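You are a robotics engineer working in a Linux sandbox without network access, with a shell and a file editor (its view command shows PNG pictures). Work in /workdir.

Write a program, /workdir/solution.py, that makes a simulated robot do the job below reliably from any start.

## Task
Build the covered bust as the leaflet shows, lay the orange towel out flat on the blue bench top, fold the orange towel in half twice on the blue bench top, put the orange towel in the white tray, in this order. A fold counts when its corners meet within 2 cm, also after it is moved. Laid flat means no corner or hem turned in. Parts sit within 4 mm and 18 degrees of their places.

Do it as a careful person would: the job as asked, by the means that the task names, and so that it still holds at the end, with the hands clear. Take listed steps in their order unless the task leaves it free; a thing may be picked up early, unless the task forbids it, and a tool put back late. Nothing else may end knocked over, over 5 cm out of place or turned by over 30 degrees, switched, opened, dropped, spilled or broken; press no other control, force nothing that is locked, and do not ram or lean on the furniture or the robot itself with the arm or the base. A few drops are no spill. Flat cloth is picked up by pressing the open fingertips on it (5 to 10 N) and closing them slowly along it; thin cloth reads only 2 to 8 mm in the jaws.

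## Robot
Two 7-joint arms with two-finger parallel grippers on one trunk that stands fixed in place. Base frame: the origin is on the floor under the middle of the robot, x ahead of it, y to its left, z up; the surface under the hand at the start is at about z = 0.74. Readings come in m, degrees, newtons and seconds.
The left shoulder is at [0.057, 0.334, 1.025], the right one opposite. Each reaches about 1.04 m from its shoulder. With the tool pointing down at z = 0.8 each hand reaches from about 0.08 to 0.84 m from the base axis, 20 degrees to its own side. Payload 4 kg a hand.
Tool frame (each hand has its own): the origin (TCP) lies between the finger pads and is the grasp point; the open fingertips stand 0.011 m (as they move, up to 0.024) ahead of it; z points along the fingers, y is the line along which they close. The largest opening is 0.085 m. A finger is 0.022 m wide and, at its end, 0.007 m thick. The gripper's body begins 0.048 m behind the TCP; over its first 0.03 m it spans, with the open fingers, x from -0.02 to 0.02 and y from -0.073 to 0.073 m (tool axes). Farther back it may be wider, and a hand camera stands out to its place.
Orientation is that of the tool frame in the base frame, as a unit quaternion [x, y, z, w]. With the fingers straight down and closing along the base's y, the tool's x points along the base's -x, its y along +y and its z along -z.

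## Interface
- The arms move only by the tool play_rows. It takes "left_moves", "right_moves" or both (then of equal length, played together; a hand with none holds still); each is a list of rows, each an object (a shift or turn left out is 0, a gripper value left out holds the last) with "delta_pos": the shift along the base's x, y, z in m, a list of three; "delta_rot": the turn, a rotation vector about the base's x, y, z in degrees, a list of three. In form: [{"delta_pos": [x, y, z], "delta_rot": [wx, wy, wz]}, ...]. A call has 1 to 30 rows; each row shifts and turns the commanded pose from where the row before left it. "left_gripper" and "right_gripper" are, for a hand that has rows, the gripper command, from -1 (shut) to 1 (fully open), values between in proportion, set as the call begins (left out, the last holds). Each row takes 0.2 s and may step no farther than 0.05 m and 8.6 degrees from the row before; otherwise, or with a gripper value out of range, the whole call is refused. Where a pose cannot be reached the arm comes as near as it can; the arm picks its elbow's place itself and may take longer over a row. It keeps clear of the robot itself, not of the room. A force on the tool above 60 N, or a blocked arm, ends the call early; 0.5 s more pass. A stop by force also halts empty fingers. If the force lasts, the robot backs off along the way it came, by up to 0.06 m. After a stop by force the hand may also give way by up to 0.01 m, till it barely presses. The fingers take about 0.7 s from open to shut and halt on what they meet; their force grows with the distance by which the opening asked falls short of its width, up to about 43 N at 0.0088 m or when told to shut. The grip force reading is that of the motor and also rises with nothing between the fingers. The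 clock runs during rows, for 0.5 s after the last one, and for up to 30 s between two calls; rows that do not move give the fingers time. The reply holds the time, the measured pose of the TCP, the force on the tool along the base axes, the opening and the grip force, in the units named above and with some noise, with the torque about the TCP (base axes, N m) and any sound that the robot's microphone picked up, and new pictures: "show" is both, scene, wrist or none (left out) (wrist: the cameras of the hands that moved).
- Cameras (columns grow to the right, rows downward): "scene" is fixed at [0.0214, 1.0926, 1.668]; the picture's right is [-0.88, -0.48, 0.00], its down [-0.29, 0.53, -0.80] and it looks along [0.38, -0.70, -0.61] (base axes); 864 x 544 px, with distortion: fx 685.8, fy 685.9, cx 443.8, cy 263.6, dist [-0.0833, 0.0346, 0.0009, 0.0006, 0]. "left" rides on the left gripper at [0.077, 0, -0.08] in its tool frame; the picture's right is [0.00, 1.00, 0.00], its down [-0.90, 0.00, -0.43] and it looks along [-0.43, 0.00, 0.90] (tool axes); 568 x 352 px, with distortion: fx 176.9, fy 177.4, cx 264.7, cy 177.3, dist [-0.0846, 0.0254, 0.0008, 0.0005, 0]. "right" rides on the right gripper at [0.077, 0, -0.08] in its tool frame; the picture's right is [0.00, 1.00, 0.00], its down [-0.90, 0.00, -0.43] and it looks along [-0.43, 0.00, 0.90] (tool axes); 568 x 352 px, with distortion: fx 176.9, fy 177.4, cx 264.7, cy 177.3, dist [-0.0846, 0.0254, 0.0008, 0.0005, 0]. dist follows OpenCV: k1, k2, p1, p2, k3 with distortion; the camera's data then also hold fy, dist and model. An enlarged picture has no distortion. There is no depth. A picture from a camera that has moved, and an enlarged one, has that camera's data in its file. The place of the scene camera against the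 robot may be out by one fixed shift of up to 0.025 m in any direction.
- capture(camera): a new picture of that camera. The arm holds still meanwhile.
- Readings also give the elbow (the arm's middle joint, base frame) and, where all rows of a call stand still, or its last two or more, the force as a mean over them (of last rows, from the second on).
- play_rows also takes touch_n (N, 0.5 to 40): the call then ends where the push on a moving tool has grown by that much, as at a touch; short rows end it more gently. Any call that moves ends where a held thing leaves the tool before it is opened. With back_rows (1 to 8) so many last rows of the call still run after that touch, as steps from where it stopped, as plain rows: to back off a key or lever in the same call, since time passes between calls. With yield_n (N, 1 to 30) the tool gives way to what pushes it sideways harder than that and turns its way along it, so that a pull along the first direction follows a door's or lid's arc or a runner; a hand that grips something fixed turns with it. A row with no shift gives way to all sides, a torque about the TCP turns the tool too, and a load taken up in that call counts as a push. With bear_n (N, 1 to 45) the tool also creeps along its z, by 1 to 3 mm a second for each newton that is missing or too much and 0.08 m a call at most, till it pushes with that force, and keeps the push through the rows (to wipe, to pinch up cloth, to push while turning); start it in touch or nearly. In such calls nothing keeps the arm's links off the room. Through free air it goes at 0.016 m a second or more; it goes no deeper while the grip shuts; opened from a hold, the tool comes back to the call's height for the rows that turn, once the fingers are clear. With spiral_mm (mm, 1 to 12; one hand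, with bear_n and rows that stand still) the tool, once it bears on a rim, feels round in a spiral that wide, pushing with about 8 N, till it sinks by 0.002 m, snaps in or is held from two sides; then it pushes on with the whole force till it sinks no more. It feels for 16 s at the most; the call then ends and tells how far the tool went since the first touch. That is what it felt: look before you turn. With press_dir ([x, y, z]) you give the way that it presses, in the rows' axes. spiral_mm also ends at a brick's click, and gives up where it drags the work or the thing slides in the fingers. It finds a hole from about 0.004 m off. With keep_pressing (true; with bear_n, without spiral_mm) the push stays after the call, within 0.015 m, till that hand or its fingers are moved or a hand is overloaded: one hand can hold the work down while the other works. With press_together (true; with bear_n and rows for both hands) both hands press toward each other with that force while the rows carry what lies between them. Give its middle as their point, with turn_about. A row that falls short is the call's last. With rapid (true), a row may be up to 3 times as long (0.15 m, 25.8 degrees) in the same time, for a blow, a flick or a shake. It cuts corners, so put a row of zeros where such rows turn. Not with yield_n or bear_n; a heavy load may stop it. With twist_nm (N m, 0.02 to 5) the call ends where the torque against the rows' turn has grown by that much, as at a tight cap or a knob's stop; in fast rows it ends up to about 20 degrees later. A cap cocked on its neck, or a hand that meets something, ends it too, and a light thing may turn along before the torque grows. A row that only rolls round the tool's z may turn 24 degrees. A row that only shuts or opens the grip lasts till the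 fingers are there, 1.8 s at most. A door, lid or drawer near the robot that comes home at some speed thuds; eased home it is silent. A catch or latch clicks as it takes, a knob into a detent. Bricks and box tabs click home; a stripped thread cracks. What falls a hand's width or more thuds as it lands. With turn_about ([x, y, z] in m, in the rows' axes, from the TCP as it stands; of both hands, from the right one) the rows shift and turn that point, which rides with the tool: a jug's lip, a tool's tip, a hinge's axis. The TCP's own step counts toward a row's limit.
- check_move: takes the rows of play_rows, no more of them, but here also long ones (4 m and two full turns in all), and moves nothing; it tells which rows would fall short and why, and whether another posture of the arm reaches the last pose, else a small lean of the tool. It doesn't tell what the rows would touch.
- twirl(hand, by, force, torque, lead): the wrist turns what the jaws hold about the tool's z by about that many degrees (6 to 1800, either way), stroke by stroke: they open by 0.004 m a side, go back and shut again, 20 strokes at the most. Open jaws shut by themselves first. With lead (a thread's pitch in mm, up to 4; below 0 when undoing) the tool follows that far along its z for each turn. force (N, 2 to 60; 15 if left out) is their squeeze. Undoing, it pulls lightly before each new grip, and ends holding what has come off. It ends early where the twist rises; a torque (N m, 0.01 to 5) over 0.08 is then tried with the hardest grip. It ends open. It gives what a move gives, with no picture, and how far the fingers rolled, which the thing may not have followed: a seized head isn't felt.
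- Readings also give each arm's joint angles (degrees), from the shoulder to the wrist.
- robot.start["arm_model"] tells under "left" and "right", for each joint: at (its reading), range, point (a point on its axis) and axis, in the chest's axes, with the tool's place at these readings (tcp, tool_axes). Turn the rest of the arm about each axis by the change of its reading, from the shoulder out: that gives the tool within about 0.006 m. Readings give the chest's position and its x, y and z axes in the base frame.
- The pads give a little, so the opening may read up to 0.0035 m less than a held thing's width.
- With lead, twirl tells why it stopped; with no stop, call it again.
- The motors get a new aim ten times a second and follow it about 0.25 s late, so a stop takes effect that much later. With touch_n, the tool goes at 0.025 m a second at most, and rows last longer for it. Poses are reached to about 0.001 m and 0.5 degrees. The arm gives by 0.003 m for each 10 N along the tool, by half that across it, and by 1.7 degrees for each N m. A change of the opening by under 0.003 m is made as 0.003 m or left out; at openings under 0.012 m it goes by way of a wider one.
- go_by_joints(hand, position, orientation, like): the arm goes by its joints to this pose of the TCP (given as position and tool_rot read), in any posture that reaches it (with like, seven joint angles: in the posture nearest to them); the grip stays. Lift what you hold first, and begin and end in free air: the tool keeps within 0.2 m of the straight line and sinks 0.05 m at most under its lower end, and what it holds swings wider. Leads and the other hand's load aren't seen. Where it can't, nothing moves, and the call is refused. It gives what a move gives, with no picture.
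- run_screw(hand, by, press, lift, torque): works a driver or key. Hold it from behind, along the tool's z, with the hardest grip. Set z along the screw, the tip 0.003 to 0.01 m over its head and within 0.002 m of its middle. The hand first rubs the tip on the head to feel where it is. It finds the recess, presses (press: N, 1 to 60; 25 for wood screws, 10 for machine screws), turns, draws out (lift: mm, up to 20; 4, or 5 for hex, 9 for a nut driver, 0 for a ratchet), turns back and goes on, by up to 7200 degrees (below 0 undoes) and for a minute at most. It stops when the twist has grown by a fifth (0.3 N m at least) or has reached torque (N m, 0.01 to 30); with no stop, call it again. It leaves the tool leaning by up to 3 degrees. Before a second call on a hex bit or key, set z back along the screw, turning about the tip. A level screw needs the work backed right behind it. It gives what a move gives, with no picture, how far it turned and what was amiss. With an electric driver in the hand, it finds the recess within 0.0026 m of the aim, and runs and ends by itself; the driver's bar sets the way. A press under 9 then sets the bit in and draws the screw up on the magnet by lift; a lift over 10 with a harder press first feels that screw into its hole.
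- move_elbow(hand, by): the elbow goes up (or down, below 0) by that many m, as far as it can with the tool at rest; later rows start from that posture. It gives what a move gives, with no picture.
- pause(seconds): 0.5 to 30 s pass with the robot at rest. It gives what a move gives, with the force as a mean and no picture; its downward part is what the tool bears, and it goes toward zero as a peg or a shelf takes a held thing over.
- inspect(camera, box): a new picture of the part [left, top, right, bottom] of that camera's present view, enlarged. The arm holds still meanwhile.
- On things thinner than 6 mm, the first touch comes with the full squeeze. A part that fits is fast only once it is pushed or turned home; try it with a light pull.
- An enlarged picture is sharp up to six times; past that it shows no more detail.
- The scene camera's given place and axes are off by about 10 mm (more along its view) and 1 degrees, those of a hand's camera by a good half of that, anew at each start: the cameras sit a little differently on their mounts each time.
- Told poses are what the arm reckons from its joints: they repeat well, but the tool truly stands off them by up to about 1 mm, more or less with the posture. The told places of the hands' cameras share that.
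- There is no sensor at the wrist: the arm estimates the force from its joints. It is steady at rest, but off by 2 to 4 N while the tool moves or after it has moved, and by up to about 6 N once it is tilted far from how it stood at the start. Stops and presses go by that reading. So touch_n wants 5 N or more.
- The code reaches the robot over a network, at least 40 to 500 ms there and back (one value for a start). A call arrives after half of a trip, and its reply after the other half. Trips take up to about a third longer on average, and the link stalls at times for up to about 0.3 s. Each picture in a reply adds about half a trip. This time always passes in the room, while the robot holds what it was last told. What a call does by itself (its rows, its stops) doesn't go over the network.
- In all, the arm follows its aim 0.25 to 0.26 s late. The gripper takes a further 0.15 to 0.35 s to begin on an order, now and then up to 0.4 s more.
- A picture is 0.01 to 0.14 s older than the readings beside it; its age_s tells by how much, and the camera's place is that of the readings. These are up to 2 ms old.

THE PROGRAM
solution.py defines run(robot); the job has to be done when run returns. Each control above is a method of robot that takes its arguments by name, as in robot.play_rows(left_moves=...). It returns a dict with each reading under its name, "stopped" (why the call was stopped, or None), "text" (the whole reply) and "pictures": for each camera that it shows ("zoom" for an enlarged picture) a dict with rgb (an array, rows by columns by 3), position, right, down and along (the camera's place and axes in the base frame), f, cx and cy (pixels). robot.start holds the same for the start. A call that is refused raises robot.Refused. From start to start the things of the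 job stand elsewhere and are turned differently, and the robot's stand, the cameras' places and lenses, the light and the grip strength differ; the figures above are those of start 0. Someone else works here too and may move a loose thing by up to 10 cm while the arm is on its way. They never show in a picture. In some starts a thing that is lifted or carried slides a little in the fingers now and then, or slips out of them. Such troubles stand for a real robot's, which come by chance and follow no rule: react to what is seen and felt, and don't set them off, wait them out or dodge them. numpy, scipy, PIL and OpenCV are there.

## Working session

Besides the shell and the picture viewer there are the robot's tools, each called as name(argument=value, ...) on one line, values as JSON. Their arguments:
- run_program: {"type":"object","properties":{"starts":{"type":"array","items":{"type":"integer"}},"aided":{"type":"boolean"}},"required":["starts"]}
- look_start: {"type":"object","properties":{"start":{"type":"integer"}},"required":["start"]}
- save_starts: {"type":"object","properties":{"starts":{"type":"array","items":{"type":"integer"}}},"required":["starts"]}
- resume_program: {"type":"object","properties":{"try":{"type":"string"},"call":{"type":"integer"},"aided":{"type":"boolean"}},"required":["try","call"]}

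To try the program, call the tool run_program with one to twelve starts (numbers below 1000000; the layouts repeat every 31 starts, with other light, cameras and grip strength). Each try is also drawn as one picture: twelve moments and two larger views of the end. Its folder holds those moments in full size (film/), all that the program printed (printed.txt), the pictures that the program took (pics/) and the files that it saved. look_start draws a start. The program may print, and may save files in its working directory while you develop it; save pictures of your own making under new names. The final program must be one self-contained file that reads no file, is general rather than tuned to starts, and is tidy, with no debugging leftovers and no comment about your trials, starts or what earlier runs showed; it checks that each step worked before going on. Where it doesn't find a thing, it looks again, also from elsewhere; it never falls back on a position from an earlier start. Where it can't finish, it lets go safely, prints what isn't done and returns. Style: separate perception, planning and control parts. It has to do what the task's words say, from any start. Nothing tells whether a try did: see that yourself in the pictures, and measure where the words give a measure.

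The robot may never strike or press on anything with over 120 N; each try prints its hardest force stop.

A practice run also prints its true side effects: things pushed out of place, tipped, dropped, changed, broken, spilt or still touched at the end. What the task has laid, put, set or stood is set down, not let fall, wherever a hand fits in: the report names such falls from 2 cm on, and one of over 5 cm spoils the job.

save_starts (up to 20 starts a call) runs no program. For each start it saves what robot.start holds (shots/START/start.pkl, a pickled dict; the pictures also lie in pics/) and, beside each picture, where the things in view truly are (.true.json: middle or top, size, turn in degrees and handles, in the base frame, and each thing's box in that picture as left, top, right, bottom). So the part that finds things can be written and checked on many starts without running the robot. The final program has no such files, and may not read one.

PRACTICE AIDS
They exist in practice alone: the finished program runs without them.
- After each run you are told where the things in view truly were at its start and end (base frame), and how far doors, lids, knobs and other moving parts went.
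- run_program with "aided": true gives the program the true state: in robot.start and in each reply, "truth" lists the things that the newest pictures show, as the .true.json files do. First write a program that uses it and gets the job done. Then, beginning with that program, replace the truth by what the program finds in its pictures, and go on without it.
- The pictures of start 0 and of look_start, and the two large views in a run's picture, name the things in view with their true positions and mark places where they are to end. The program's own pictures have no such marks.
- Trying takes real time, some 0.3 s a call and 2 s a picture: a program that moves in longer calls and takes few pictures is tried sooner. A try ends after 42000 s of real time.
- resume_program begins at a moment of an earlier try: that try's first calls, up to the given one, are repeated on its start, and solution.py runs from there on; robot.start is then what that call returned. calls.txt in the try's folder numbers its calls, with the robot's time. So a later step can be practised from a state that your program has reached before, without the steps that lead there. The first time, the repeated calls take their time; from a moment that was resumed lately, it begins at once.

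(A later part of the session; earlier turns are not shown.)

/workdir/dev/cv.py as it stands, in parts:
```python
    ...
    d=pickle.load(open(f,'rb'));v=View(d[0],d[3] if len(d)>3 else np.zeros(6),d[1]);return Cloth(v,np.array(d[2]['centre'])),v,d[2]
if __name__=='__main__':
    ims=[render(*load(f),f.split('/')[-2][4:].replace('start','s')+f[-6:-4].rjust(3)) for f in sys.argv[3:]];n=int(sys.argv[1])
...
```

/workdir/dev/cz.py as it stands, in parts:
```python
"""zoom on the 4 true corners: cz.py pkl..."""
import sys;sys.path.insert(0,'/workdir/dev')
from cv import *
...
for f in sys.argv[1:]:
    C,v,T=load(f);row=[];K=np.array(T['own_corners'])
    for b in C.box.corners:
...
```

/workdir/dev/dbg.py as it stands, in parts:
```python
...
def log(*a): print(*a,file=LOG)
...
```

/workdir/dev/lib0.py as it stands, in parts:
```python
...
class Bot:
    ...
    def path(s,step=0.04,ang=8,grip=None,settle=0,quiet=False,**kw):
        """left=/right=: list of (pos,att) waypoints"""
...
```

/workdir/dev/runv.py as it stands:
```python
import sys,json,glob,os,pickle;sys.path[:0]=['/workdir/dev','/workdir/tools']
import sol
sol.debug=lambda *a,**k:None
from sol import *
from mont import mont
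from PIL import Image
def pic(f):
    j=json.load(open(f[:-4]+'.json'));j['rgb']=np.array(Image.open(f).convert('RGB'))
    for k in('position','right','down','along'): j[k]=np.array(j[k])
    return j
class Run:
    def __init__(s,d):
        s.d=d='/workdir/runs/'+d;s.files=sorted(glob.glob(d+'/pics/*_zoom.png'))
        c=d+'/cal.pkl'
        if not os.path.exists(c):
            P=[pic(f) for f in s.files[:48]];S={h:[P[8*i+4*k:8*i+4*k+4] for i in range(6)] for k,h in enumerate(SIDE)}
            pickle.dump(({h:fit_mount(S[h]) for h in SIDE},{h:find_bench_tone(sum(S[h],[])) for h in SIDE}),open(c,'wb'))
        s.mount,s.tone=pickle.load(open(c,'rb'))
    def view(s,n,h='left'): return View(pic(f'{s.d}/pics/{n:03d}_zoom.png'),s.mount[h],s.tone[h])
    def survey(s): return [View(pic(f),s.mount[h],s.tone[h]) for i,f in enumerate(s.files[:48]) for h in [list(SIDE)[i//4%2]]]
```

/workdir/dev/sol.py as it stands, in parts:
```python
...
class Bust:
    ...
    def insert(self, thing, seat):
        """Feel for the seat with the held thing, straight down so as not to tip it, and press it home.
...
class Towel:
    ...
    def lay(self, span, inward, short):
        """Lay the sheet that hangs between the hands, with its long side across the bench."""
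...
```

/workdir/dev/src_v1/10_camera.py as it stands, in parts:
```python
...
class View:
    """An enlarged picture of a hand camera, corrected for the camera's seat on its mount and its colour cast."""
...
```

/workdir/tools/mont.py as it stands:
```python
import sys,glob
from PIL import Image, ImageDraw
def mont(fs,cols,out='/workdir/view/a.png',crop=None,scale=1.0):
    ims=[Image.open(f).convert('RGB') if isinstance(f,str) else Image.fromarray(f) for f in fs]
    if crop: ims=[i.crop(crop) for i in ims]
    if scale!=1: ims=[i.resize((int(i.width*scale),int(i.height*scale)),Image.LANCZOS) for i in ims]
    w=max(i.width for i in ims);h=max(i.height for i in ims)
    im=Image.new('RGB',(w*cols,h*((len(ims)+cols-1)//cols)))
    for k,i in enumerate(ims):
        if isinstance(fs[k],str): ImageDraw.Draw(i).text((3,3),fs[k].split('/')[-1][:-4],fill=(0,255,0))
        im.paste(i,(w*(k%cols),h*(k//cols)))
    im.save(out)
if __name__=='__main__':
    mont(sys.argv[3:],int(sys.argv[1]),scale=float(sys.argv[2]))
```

View /workdir/view/a.png

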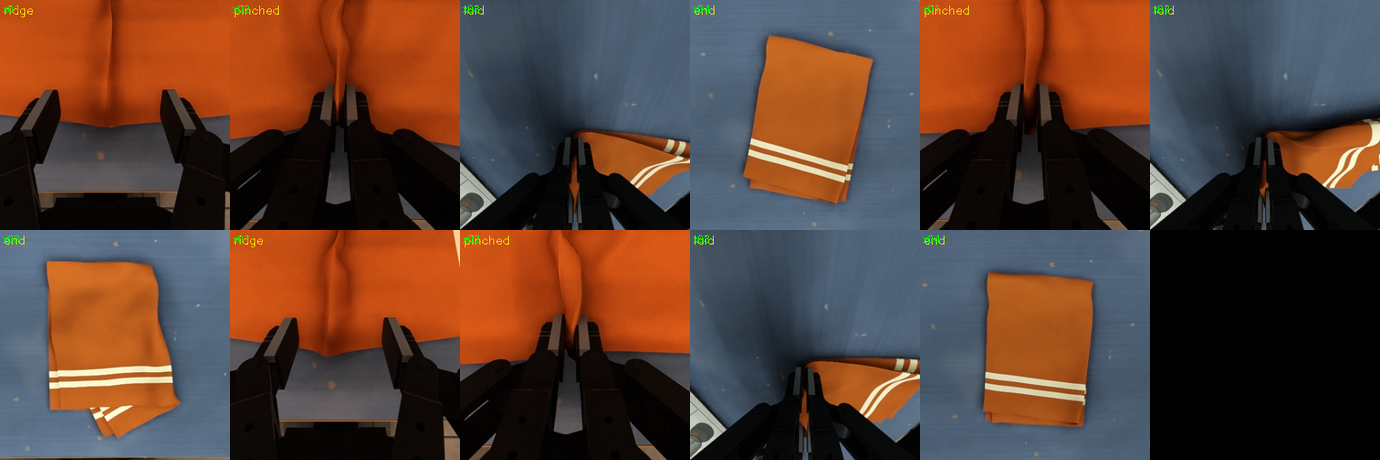

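```bash
cd /workdir
cat > tools/lay.py <<'E'
"""per-layer corner offsets after each fold: lay.py RUN..."""
import sys,re,glob,numpy as np
np.set_printoptions(linewidth=200,precision=1,suppress=True)
F1=[];F2=[];ST=[]
for f in sorted(sum((glob.glob(f'/workdir/runs/{r}_*/log.txt') for r in sys.argv[1:]),[])):
    c=None;act=None;ids=None;s=f.split('/')[-2]
    for l in open(f):
        if m:=re.search(r'FOLD (\d)',l):
            act='F'+m[1]
            if act=='F1': o=np.argsort(c[:,0]);n=o[:2][np.argsort(c[o[:2],1])];fa=o[2:][np.argsort(c[o[2:],1])];ids=[n[0],fa[0],fa[1],n[1]];z0=c[ids,2]
        elif 'STOW' in l or 'regrasp' in l: act='S'
        elif m:=re.search(r'#(\d+).*VIEW(\d+) (\[\[.*?\]\]).*misfit (\w+) sides (\[.*\])',l):
            c=np.array(eval(m[3]),float)
            if act and ids:
                L=c[ids];d=np.linalg.norm(L[:,None]-L,axis=2)
                if act=='F1':
                    r=np.r_[L[0]-L[1],L[3]-L[2]];r[1]*=-1
                    print(s,f'#{m[1]} F1 top-bottom (in,out,up) right {r[:3]} left {r[3:]} flat z {z0} misfit {m[4]} {m[5]}')
                    if np.abs(r).max()<30: F1.append(r)
                else:
                    r=L-np.r_[L[:,:2].mean(0),L[:,2].min()]
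                    if act=='S': r[:,:2]=np.c_[-r[:,1],r[:,0]]
                    print(s,f'#{m[1]}   {act} S{d.max():.0f} L1..4 along {r[:,0]} side {r[:,1]} z {r[:,2]} misfit {m[4]}')
                    if d.max()<30: (F2 if act=='F2' else ST).append(r.T.ravel())
            act=None
for n,a in(('F1',F1),('F2',F2),('ST',ST)):
    if a: print(n,len(a),'median',np.median(a,0),'sd',np.std(a,0))
E
python3 tools/lay.py 057 | cut -c1-175
```

```text
057_start0 #368 F1 top-bottom (in,out,up) right [-2. -7.  1.] left [-2.  3.  2.] flat z [ 1. 10.  1.  1.] misfit 7 [134.8 376.  137.7 376. ]
057_start0 #383   F2 S96 L1..4 along [ 15.2 -16.8 -16.8  18.2] side [ 36.5 -13.5 -53.5  30.5] z [0. 0. 0. 0.] misfit 40
057_start0 #603 F1 top-bottom (in,out,up) right [-8. -8.  0.] left [-5.  4.  3.] flat z [1. 7. 1. 1.] misfit 7 [138.6 373.3 136.5 379.1]
057_start0 #618   F2 S18 L1..4 along [10.2 -3.8 -5.8 -0.8] side [ 4.5 -1.5 -4.5  1.5] z [2. 1. 0. 0.] misfit 9
057_start0 #633   S S26 L1..4 along [17. -7. -8. -2.] side [-1.5 -1.5 -1.5  4.5] z [6. 2. 0. 0.] misfit 8
057_start11 #268 F1 top-bottom (in,out,up) right [-8. -0.  1.] left [ 2. -5. 11.] flat z [ 1.  1.  1. 10.] misfit 5 [135.4 371.3 138.8 378.6]
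057_start11 #283   F2 S15 L1..4 along [ 4. -4. -2.  2.] side [ 8.8 -3.2 -2.2 -3.2] z [4. 6. 1. 0.] misfit 11
057_start11 #296   S S24 L1..4 along [-12.5   4.5   3.5   4.5] side [11.2 -5.8 -4.8 -0.8] z [4. 6. 1. 0.] misfit 17
057_start11 #451 F1 top-bottom (in,out,up) right [-4. -6.  4.] left [3. 0. 4.] flat z [ 3. 20.  4.  7.] misfit 7 [135.9 375.5 134.7 371.2]
057_start11 #466   F2 S17 L1..4 along [ 4.8 -4.2 -5.2  4.8] side [ 5.8  1.8 -6.2 -1.2] z [7. 0. 0. 0.] misfit 6
057_start11 #481   S S19 L1..4 along [12.8 -4.2 -4.2 -4.2] side [ 3.5  0.5 -2.5 -1.5] z [8. 3. 2. 0.] misfit 6
057_start13 #269 F1 top-bottom (in,out,up) right [25.  5.  1.] left [-2. -5.  2.] flat z [ 1.  8. 13.  1.] misfit 6 [135.1 377.  136.2 370.9]
057_start13 #285   F2 S33 L1..4 along [-6.2 -6.2 -5.2 17.8] side [-8.8 -0.8 -3.8 13.2] z [3. 1. 0. 0.] misfit 15
057_start13 #341 F1 top-bottom (in,out,up) right [35. 16.  0.] left [ -5. -15.   2.] flat z [1. 1. 1. 1.] misfit 17 [128.2 387.3 150.8 369.3]
057_start13 #467 F1 top-bottom (in,out,up) right [13. -9. 11.] left [-1.  0.  6.] flat z [10.  7. 13.  5.] misfit 7 [137.2 372.4 131.6 373. ]
057_start13 #483   F2 S17 L1..4 along [ 3.5 -5.5 -6.5  8.5] side [-3.2  1.8 -3.2  4.8] z [14.  3.  2.  0.] misfit 4
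057_start13 #498   S S35 L1..4 along [24. -9. -9. -6.] side [-4.2 -3.2 -0.2  7.8] z [14.  5.  4.  0.] misfit 7
057_start14 #267 F1 top-bottom (in,out,up) right [-2. -1.  7.] left [-5. -2.  1.] flat z [ 5. 11. 16.  1.] misfit 4 [135.8 375.  137.4 375. ]
057_start14 #282   F2 S18 L1..4 along [-2.2 -7.2  0.8  8.8] side [ 0.5 -2.5 -2.5  4.5] z [9. 2. 1. 0.] misfit 5
057_start14 #297   S S13 L1..4 along [-2.2 -3.2 -0.2  5.8] side [ 1.5 -0.5 -3.5  2.5] z [10.  3.  2.  0.] misfit 2
057_start15 #200 F1 top-bottom (in,out,up) right [-2. -5.  4.] left [-2.  3.  3.] flat z [2. 1. 3. 1.] misfit 5 [138.7 372.9 135.3 376.4]
057_start15 #215   F2 S16 L1..4 along [ 2.5 -4.5 -3.5  5.5] side [ 4.2  0.2 -7.8  3.2] z [8. 2. 0. 0.] misfit 5
057_start15 #230   S S25 L1..4 along [16. -7. -4. -5.] side [ 5.8 -1.2 -6.2  1.8] z [9. 4. 2. 0.] misfit 6
057_start16 #372 F1 top-bottom (in,out,up) right [-3. -4. 11.] left [-33.   2.   0.] flat z [10.  9. 15.  1.] misfit 12 [131.8 372.  137.7 368.4]
057_start16 #405 F1 top-bottom (in,out,up) right [-6.  4.  0.] left [-3. -7.  5.] flat z [ 1. 15. 13.  3.] misfit 8 [135.  375.3 135.  376. ]
057_start16 #420   F2 S32 L1..4 along [ 8.8 -6.2 -9.2  6.8] side [ 11.8 -15.2  -3.2   6.8] z [0. 8. 2. 2.] misfit 18
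057_start16 #679 F1 top-bottom (in,out,up) right [  0. -11.  11.] left [2. 4. 6.] flat z [12. 15. 24.  2.] misfit 6 [135.6 375.6 136.2 370.3]
057_start16 #685   F2 S380 L1..4 along [-1.5 -1.5  0.5  2.5] side [-180.8 -191.8  184.2  188.2] z [11.  0.  0.  6.] misfit 7
057_start16 #700   F3 S23 L1..4 along [10.5 -6.5 -5.5  1.5] side [ 6.5  1.5 -7.5 -0.5] z [13.  2.  3.  0.] misfit 9
057_start16 #715   S S26 L1..4 along [15.5 -8.5 -6.5 -0.5] side [ 1.5 -0.5 -3.5  2.5] z [16.  6.  4.  0.] misfit 5
057_start17 #300 F1 top-bottom (in,out,up) right [-8. -7.  2.] left [-1.  7.  1.] flat z [ 2.  2. 15.  1.] misfit 5 [137.3 377.7 135.9 373.3]
057_start17 #315   F2 S64 L1..4 along [ 14.2 -14.8 -10.8  11.2] side [ 28.8 -19.2 -30.2  20.8] z [2. 4. 0. 0.] misfit 35
057_start17 #408 F1 top-bottom (in,out,up) right [-14.   9.   2.] left [-5. -7.  0.] flat z [ 4. 18. 16.  1.] misfit 11 [138.9 380.7 130.7 369.2]
057_start17 #440 F1 top-bottom (in,out,up) right [-6. -8. -1.] left [ 0. 10.  1.] flat z [ 1.  1. 17.  1.] misfit 7 [137.3 376.5 131.6 372.8]
057_start17 #455   F2 S65 L1..4 along [ 19. -15. -11.   7.] side [ 30. -21. -28.  19.] z [0. 3. 0. 0.] misfit 33
057_start17 #535 F1 top-bottom (in,out,up) right [-7. -0.  5.] left [-1. -1.  1.] flat z [ 4. 18. 18.  1.] misfit 11 [135.9 374.8 136.9 373.9]
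057_start17 #858 F1 top-bottom (in,out,up) right [ 4. 12.  4.] left [ -9. -11.  -1.] flat z [ 6. 13.  1.  1.] misfit 9 [135.5 382.9 134.7 372.9]
057_start17 #873   F2 S52 L1..4 along [  3.5  12.5 -17.5   1.5] side [ 17.2  17.2 -25.8  -8.8] z [1. 0. 0. 2.] misfit 16
057_start7 #242 F1 top-bottom (in,out,up) right [-2.  5.  2.] left [-4. -8. 10.] flat z [ 1. 18. 14. 10.] misfit 6 [136.5 377.7 138.5 373.5]
057_start7 #258   F2 S38 L1..4 along [  6.8   1.8 -13.2   4.8] side [ -0.5 -20.5   3.5  17.5] z [5. 3. 0. 0.] misfit 19
057_start7 #887 F1 top-bottom (in,out,up) right [-9. 19. 10.] left [-2. -2.  0.] flat z [5. 5. 8. 1.] misfit 8 [135.9 379.  133.8 374.1]
057_start7 #903   F2 S51 L1..4 along [  4.  19. -28.   5.] side [  0. -16.   1.  15.] z [23. 12.  0. 14.] misfit 25
057_start8 #615 F1 top-bottom (in,out,up) right [22. 13.  0.] left [ -3. -13.   3.] flat z [ 1. 18. 16.  1.] misfit 15 [135.5 378.4 135.2 377.3]
057_start8 #722 F1 top-bottom (in,out,up) right [ -2. -10.   1.] left [-3.  1.  9.] flat z [1. 1. 8. 6.] misfit 7 [138.  374.8 134.5 374.2]
057_start8 #737   F2 S25 L1..4 along [ 8.5 -5.5 -4.5  1.5] side [  9.8   7.8 -11.2  -6.2] z [0. 2. 3. 0.] misfit 16
057_start8 #840 F1 top-bottom (in,out,up) right [ 2. -7.  2.] left [24. -1.  0.] flat z [ 1. 19. 19.  1.] misfit 7 [131.6 374.4 137.  368.8]
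057_start8 #855   F2 S74 L1..4 along [ 21. -15. -14.   8.] side [ 41.2 -23.8 -18.8   1.2] z [ 0.  0.  0. 10.] misfit 48
057_start8 #996 F1 top-bottom (in,out,up) right [ 3. -8. 12.] left [-2. -2.  2.] flat z [10. 17.  3.  1.] misfit 6 [138.9 372.3 135.6 375.1]
057_start8 #1011   F2 S18 L1..4 along [ 1.2 -3.8 -3.8  6.2] side [-4.  1. -2.  5.] z [15.  1.  0.  0.] misfit 4
057_start8 #1026   S S18 L1..4 along [ 1.2 -3.8 -2.8  5.2] side [-4.8  1.2 -0.8  4.2] z [15.  1.  0.  0.] misfit 4
F1 21 median [-2. -5.  2. -2. -1.  2.] sd [9.6 8.5 4.  6.2 5.6 3.3]
F2 8 median [ 3.8 -4.4 -4.1  5.1  4.4  0.6 -3.9  2.4  7.5  2.   0.5  0. ] sd [3.7 1.1 2.2 3.2 4.8 3.2 3.  3.9 5.  1.7 1.1 0. ]
ST 8 median [11.6 -5.4 -4.1  0.5  2.5 -0.5 -3.5  2.1  9.5  3.   2.   0. ] sd [10.   3.8  3.4  4.   4.6  2.1  2.2  2.1  4.   1.7  1.3  0. ]
```

```bash
cd /workdir; python3 - <<'E'
import re,glob,numpy as np
np.set_printoptions(linewidth=200,precision=1,suppress=True)
for f in sorted(glob.glob('runs/057_*/log.txt')):
    L=open(f).read().split('\n')
    for i,l in enumerate(L):
        if 'FOLD 1' in l:
            c=np.array(eval(re.search(r'(\[\[.*?\]\])',L[i-1])[1]),float);o=np.argsort(c[:,0]);n=o[:2][np.argsort(c[o[:2],1])];fa=o[2:][np.argsort(c[o[2:],1])];q=c[[n[0],fa[0],fa[1],n[1]]]
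            u=(q[3]+q[2]-q[0]-q[1])[:2];v=(q[1]+q[2]-q[0]-q[3])[:2];sk=u@v/np.linalg.norm(u)/2
            nx=next(x for x in L[i:] if 'VIEW' in x)
            print(f[9:-8],nx.split()[0],re.search(r'PAIRS \d+',nx)[0],'skew %.0f'%sk,'order',[n[0],fa[0],fa[1],n[1]].__repr__().replace('np.int64',''),re.search(r'top \d+',L[i-1])[0],re.sub(r"array|'|\s+",'',L[i+1].split('pinched')[-1].split('|')[0]),re.search(r'sides (\[.*\])',L[i-1])[1])
E
```

```text
start0 #368 PAIRS 7 skew -5 order [(3), (2), (1), (0)] top 11 [(left,([86.3,0.,0.]),2.6),(right,([-93.7,0.,0.]),2.6)] [272.7 372.9 273.3 372. ]
start0 #603 PAIRS 11 skew -5 order [(1), (0), (3), (2)] top 9 [(left,([94.8,0.,0.]),2.3),(right,([-85.2,0.,0.]),2.6)] [275.2 372.  273.4 373.5]
start11 #268 PAIRS 12 skew 2 order [(0), (1), (2), (3)] top 10 [(left,([90.,0.,0.]),2.9),(right,([-90.,0.,0.]),2.4)] [271.1 374.  271.  373. ]
start11 #451 PAIRS 8 skew 4 order [(1), (0), (3), (2)] top 20 [(left,([92.7,0.,0.]),2.9),(right,([-87.3,0.,0.]),2.9)] [275.9 373.3 269.8 369.6]
start13 #269 PAIRS 26 skew -3 order [(3), (2), (1), (0)] top 13 [(left,([91.1,0.,0.]),2.9),(right,([-88.9,0.,0.]),2.9)] [271.7 368.9 273.1 370.5]
start13 #341 PAIRS 38 skew 2 order [(0), (1), (2), (3)] top 5 [(left,([89.7,0.,0.]),3.2),(right,([-90.3,0.,0.]),2.9)] [275.5 371.  271.2 371. ]
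start13 #467 PAIRS 19 skew -6 order [(3), (2), (1), (0)] top 13 [(left,([89.6,0.,0.]),3.2),(right,([-90.4,0.,0.]),2.9)] [276.  368.8 271.4 372.8]
start14 #267 PAIRS 7 skew -1 order [(3), (2), (1), (0)] top 16 [(left,([90.2,0.,0.]),2.5),(right,([-89.8,0.,0.]),2.9)] [275.  371.6 277.4 377. ]
start15 #200 PAIRS 7 skew -3 order [(3), (2), (1), (0)] top 10 [(left,([90.2,0.,0.]),3.0),(right,([-89.8,0.,0.]),3.0)] [273.  372.7 275.5 375.1]
start16 #372 PAIRS 33 skew -8 order [(3), (2), (1), (0)] top 15 [(left,([90.2,0.,0.]),2.3),(right,([-89.8,0.,0.]),2.9)] [276.2 373.4 278.2 371.7]
start16 #405 PAIRS 9 skew 8 order [(2), (3), (0), (1)] top 15 [(left,([90.1,0.,0.]),2.3),(right,([-89.9,0.,0.]),4.3)] [274.5 369.8 272.6 374. ]
start16 #679 PAIRS 16 skew -12 order [(1), (0), (3), (2)] top 24 [(left,([90.,0.,0.]),2.9),(right,([-90.,0.,0.]),2.3)] [274.1 374.3 274.  368.2]
start17 #300 PAIRS 11 skew -5 order [(3), (2), (1), (0)] top 15 [(left,([89.3,0.,0.]),3.2),(right,([-90.7,0.,0.]),4.4)] [277.4 375.  268.1 369.5]
start17 #408 PAIRS 17 skew 2 order [(2), (3), (0), (1)] top 18 [(left,([91.1,0.,0.]),3.2),(right,([-88.9,0.,0.]),1.5)] [277.6 376.9 275.9 372.8]
start17 #440 PAIRS 10 skew -8 order [(3), (2), (1), (0)] top 17 [(left,([90.3,0.,0.]),2.7),(right,([-89.7,0.,0.]),3.2)] [274.2 373.1 273.8 371.2]
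start17 #535 PAIRS 9 skew 3 order [(2), (3), (0), (1)] top 18 [(left,([90.4,0.,0.]),3.2),(right,([-89.6,0.,0.]),4.4)] [270.2 377.5 274.8 373.8]
start17 #858 PAIRS 14 skew 4 order [(2), (3), (0), (1)] top 13 [(left,([88.1,0.,0.]),4.8),(right,([-91.9,0.,0.]),3.2)] [269.  378.1 273.4 371.9]
start7 #242 PAIRS 13 skew 7 order [(0), (1), (2), (3)] top 18 [(left,([89.8,0.,0.]),4.0),(right,([-90.2,0.,0.]),2.9)] [269.9 375.1 275.3 370.7]
start7 #887 PAIRS 23 skew 13 order [(0), (1), (2), (3)] top 18 [(left,([90.2,0.,0.]),2.9),(right,([-89.8,0.,0.]),2.9)] [275.2 375.  267.9 375. ]
start8 #615 PAIRS 26 skew 18 order [(2), (3), (0), (1)] top 18 [(left,([90.2,0.,0.]),2.7),(right,([-89.8,0.,0.]),2.3)] [272.4 375.7 266.3 367.6]
start8 #722 PAIRS 10 skew -6 order [(3), (2), (1), (0)] top 10 [(left,([95.1,0.,0.]),2.7),(right,([-84.9,0.,0.]),2.7)] [276.4 371.1 271.8 376.6]
start8 #840 PAIRS 24 skew 6 order [(2), (3), (0), (1)] top 19 [(left,([90.2,0.,0.]),4.8),(right,([-89.8,0.,0.]),3.2)] [275.2 370.6 270.1 373.1]
start8 #996 PAIRS 15 skew 1 order [(1), (0), (3), (2)] top 17 [(left,([90.8,0.,0.]),2.7),(right,([-89.2,0.,0.]),2.7)] [272.4 372.3 272.3 374.6]
```

```bash
cd /workdir; cat dev/cz.py; cat > dev/cr.py <<'E'
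"""rectified towel views: cr.py COLS SCALE top*.pkl (true corners as dots)"""
import sys;sys.path.insert(0,'/workdir/dev')
from runv import *
def load(f):
    p,tone,t,mount=pickle.load(open(f,'rb'));v=View(p,mount,tone);c=np.array(t['own_corners']);return v,t,c
def rect(v,mid,h=0.003,R=(0.16,0.22),cell=0.0008):
    xs=mid[0]-np.arange(-R[0],R[0],cell);ys=mid[1]-np.arange(-R[1],R[1],cell);X,Y=np.meshgrid(xs,ys,indexing='ij')
    uv=v.pixels(np.c_[X.ravel(),Y.ravel(),np.full(X.size,0.74+h)]).reshape(*X.shape,2).astype(np.float32)
    return cv2.remap(np.ascontiguousarray(v.rgb),uv[...,0],uv[...,1],cv2.INTER_CUBIC),lambda p:(int((mid[1]+R[1]-p[1])/cell),int((mid[0]+R[0]-p[0])/cell))
if __name__=='__main__':
    ims=[]
    for f in sys.argv[3:]:
        v,t,c=load(f);im,px=rect(v,t['centre'],R=eval(os.environ.get('R','(0.16,0.22)')))
        for p in c: cv2.circle(im,px(p),2,(0,255,0),-1)
        cv2.putText(im,f.split('/')[-2][4:]+f[-6:-4],(3,14),0,0.5,(255,255,0),1);ims.append(im)
    mont(ims,int(sys.argv[1]),scale=float(sys.argv[2]))
E
sed -n 1,142p src/10_camera.py
```

```text
"""zoom on the 4 true corners: cz.py pkl..."""
import sys;sys.path.insert(0,'/workdir/dev')
from cv import *
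rows=[]
for f in sys.argv[1:]:
    C,v,T=load(f);row=[];K=np.array(T['own_corners'])
    for b in C.box.corners:
        k=K[np.linalg.norm(K[:,:2]-b,axis=1).argmin()];c=b+0.015*np.sign(C.middle-b);g=Grid(c-0.035,c+0.035,0.00037)
        im=np.ascontiguousarray(g.draw(v,v.rgb,0.002)[::-1,::-1]);px=lambda p:(int((c[1]+.035-p[1])/.00037),int((c[0]+.035-p[0])/.00037))
        cv2.circle(im,px(v.on_level(v.project(k),0.002)),3,(0,255,0),1);cv2.circle(im,px(b),2,(255,255,255),1)
        cv2.putText(im,f"z{1000*(k[2]-.74):.0f} "+(f.split('/')[-2][9:]+'/'+f[-6:-4]+f" t{1000*(T['top_z']-.74):.0f}" if not row else ''),(3,14),0,0.5,(255,255,0),1);row.append(im[:188,:188])
    rows.append(np.hstack(row))
rows+=[rows[0]*0]*(len(rows)%2)
cv2.imwrite('/workdir/view/a.png',np.vstack([np.hstack(rows[i:i+2]) for i in range(0,len(rows),2)])[...,::-1])

# ======================================================================================
# Perception: cameras
# ======================================================================================

CAMERA_PLACE = np.array([0.077, 0.0, -0.08])
CAMERA_AXES = np.array([[0.0, -0.903, -0.43], [1.0, 0.0, 0.0], [0.0, -0.43, 0.903]])

# Tests on redness, yellowness and lightness against the bench top.
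MATERIALS = {
    "bench": lambda red, yellow, light: (yellow < 0.06) & (red < 0.06),
    "clear": lambda red, yellow, light: (yellow < 0.17) & (red < 0.08),
    "tint": lambda red, yellow, light: (yellow - red > 0.055) & (red < 0.07) & (yellow < 0.22),
    "stone": lambda red, yellow, light: ((yellow - red > 0.105) & (yellow > 0.17) & (red > 0.05) & (red < 0.3)
                                         & (light > -1.0)),
    "black": lambda red, yellow, light: (red > 0.08) & (red < 0.3) & (yellow - red < 0.14) & (light < 0.1),
    "white": lambda red, yellow, light: (red > 0.08) & (red < 0.3) & (yellow - red < 0.14) & (light > 0.4),
    "wood": lambda red, yellow, light: (red > 0.3) & (yellow < 0.9) & (yellow - red < 0.2),
    "brass": lambda red, yellow, light: (yellow > 0.7) & (red < 0.6 * yellow),
    "orange": lambda red, yellow, light: (red > 0.6) & (yellow > 0.8),
    "cloth": lambda red, yellow, light: (red > 0.43) & (yellow > 0.42),
    "stripe": lambda red, yellow, light: (red <= 0.43) & (yellow > 0.2) & (light > 0.1),
}


def disc(width):
    return cv2.getStructuringElement(cv2.MORPH_ELLIPSE, (width, width))


class View:
    """An enlarged picture of a hand camera, corrected for the camera's seat on its mount and its colour cast."""

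    def __init__(self, picture, mount, bench_tone=0.0):
        self.picture, self.bench_tone = picture, bench_tone
        self.rgb = np.ascontiguousarray(picture["rgb"], np.uint8)
        self.f = picture["f"]
        self.middle = np.array([picture["cx"], picture["cy"]])
        told = np.stack([picture["right"], picture["down"], picture["along"]], axis=1)
        self.origin = np.asarray(picture["position"]) + told @ mount[:3]
        self.axes = told @ Rotation.from_rotvec(mount[3:]).as_matrix()

    @cached_property
    def tone(self):
        """Logarithms of red over green, green over blue and brightness, each less the bench's."""
        red, green, blue = np.log(cv2.GaussianBlur(self.rgb.astype(np.float32), (0, 0), 1.2) + 3).transpose(2, 0, 1)
        return np.dstack([red - green, green - blue, green]) - np.float32(self.bench_tone)

    def shows(self, material, least=5):
        """Mask of the patches of that material that are at least so many pixels wide."""
        mask = MATERIALS[material](*self.tone.transpose(2, 0, 1)).astype(np.uint8)
        return cv2.morphologyEx(mask, cv2.MORPH_OPEN, disc(least))

    def project(self, points):
        local = (np.asarray(points) - self.origin) @ self.axes
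        return local[..., :2] / np.maximum(local[..., 2:], 1e-3) * self.f + self.middle

    def rays(self, pixels):
        flat = (np.asarray(pixels) - self.middle) / self.f
        rays = np.concatenate([flat, np.ones_like(flat[..., :1])], axis=-1) @ self.axes.T
        return rays / np.linalg.norm(rays, axis=-1, keepdims=True)

    def pixel_size(self, point):
        return (point - self.origin) @ self.axes[:, 2] / self.f

    def on_level(self, pixels, height=0.0):
        """Where the pixels' rays meet the level so high over the bench."""
        rays = self.rays(pixels)
        return self.origin[:2] + rays[..., :2] * (BENCH_Z + height - self.origin[2]) / rays[..., 2:]


def find_bench_tone(pictures):
    """The commonest tone among the bluer pixels, which is that of the bench top."""
    tones = np.concatenate([View(picture, np.zeros(6)).tone[::6, ::6].reshape(-1, 3) for picture in pictures])
    blueness = -tones[:, :2].sum(axis=1)
    return np.median(tones[blueness > np.percentile(blueness, 85) - 0.08], axis=0)


def find_specks(rgb):
    """Pixels of the small light marks on a plain surface."""
    plain = cv2.medianBlur(rgb, 21).astype(np.float32)
    window = np.ones((15, 15), np.uint8)
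    spread = (cv2.dilate(plain, window) - cv2.erode(plain, window)) / (plain + 15)
    even = spread.max(axis=2) < 0.16
    if not even.any():
        return np.zeros((0, 2))
    lift = (cv2.GaussianBlur(rgb[..., 0].astype(np.float32), (0, 0), 1.0) - plain[..., 0]) / (plain[..., 0] + 15)
    limit = max(0.09, 7 * np.median(np.abs(lift[even])))
    count, labels, stats, _ = cv2.connectedComponentsWithStats((lift > limit).astype(np.uint8))
    specks = []
    for label in range(1, count):
        left, top, width, height, area = stats[label]
        if not 3 <= area <= 200 or max(width, height) > 20:
            continue
        v, u = np.nonzero(labels[top:top + height, left:left + width] == label)
        v, u = v + top, u + left
        if even[v, u].all() and min(u.min(), v.min()) > 0 and u.max() < rgb.shape[1] - 1 and v.max() < rgb.shape[0] - 1:
            weight = np.maximum(lift[v, u] - 0.4 * lift[v, u].max(), 0)
            specks.append([u @ weight / weight.sum(), v @ weight / weight.sum()])
    return np.reshape(specks, (-1, 2))


def fit_mount(stations):
    """The camera's shift and turn on its mount that make the bench's specks agree from all stations.

    A station is a list of pictures from one pose. Where too few specks agree, the camera is taken to sit as told.
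    """
    seen = [[(picture, find_specks(np.ascontiguousarray(picture["rgb"], np.uint8))) for picture in pictures]
            for pictures in stations]
    seen = [station for station in seen if sum(len(specks) for _, specks in station) >= 5]
    couples = [(i, j) for i in range(len(seen)) for j in range(i)]

    def places(mount):
        return [np.concatenate([View(picture, mount).on_level(specks) for picture, specks in station])
                for station in seen]

    def misfit(mount):
        spots = places(mount)
        gaps = np.concatenate([(spots[i][a] - spots[j][b]).ravel() for i, j, a, b in matches])
        return np.r_[gaps / 0.0005, mount[:3] / 0.005, mount[3:] / 0.01]

    mount, matches = np.zeros(6), []
    spots = places(mount)
    for i, j in couples:
        shifts = spots[i][:, None] - spots[j][None]
        a, b = np.nonzero(np.linalg.norm(shifts, axis=2) < 0.035)
        if len(a):
            agree = np.linalg.norm(shifts[a, b][:, None] - shifts[a, b][None], axis=2) < 0.003
            best = agree[agree.sum(axis=1).argmax()]
            if best.sum() >= 7:
                matches.append((i, j, a[best], b[best]))
    if len(matches) < 3:
        return np.zeros(6)
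    for gate in (0.004, 0.003, 0.002):
        mount = least_squares(misfit, mount, loss="cauchy", x_scale=0.001).x
        spots, matches = places(mount), []
        for i, j in couples:
            gaps, nearest = cKDTree(spots[j]).query(spots[i])
            matches.append((i, j, np.nonzero(gaps < gate)[0], nearest[gaps < gate]))
    if sum(len(match[2]) for match in matches) < 40:
        return np.zeros(6)
    return least_squares(misfit, mount, loss="soft_l1", x_scale=0.001).x
```

```bash
cd /workdir && ls && wc -l src/*.py
```

```text
dev
mk.sh
pics
runs
shots
solution.py
src
start0
tools
view
    71 src/00_head.py
   142 src/10_camera.py
   217 src/20_things.py
   102 src/25_bench.py
   141 src/30_cloth.py
   228 src/40_plan.py
   326 src/45_cloth_plan.py
   173 src/50_control.py
    72 src/55_work.py
   248 src/60_bust.py
   257 src/70_towel.py
    26 src/80_run.py
  2003 total
```

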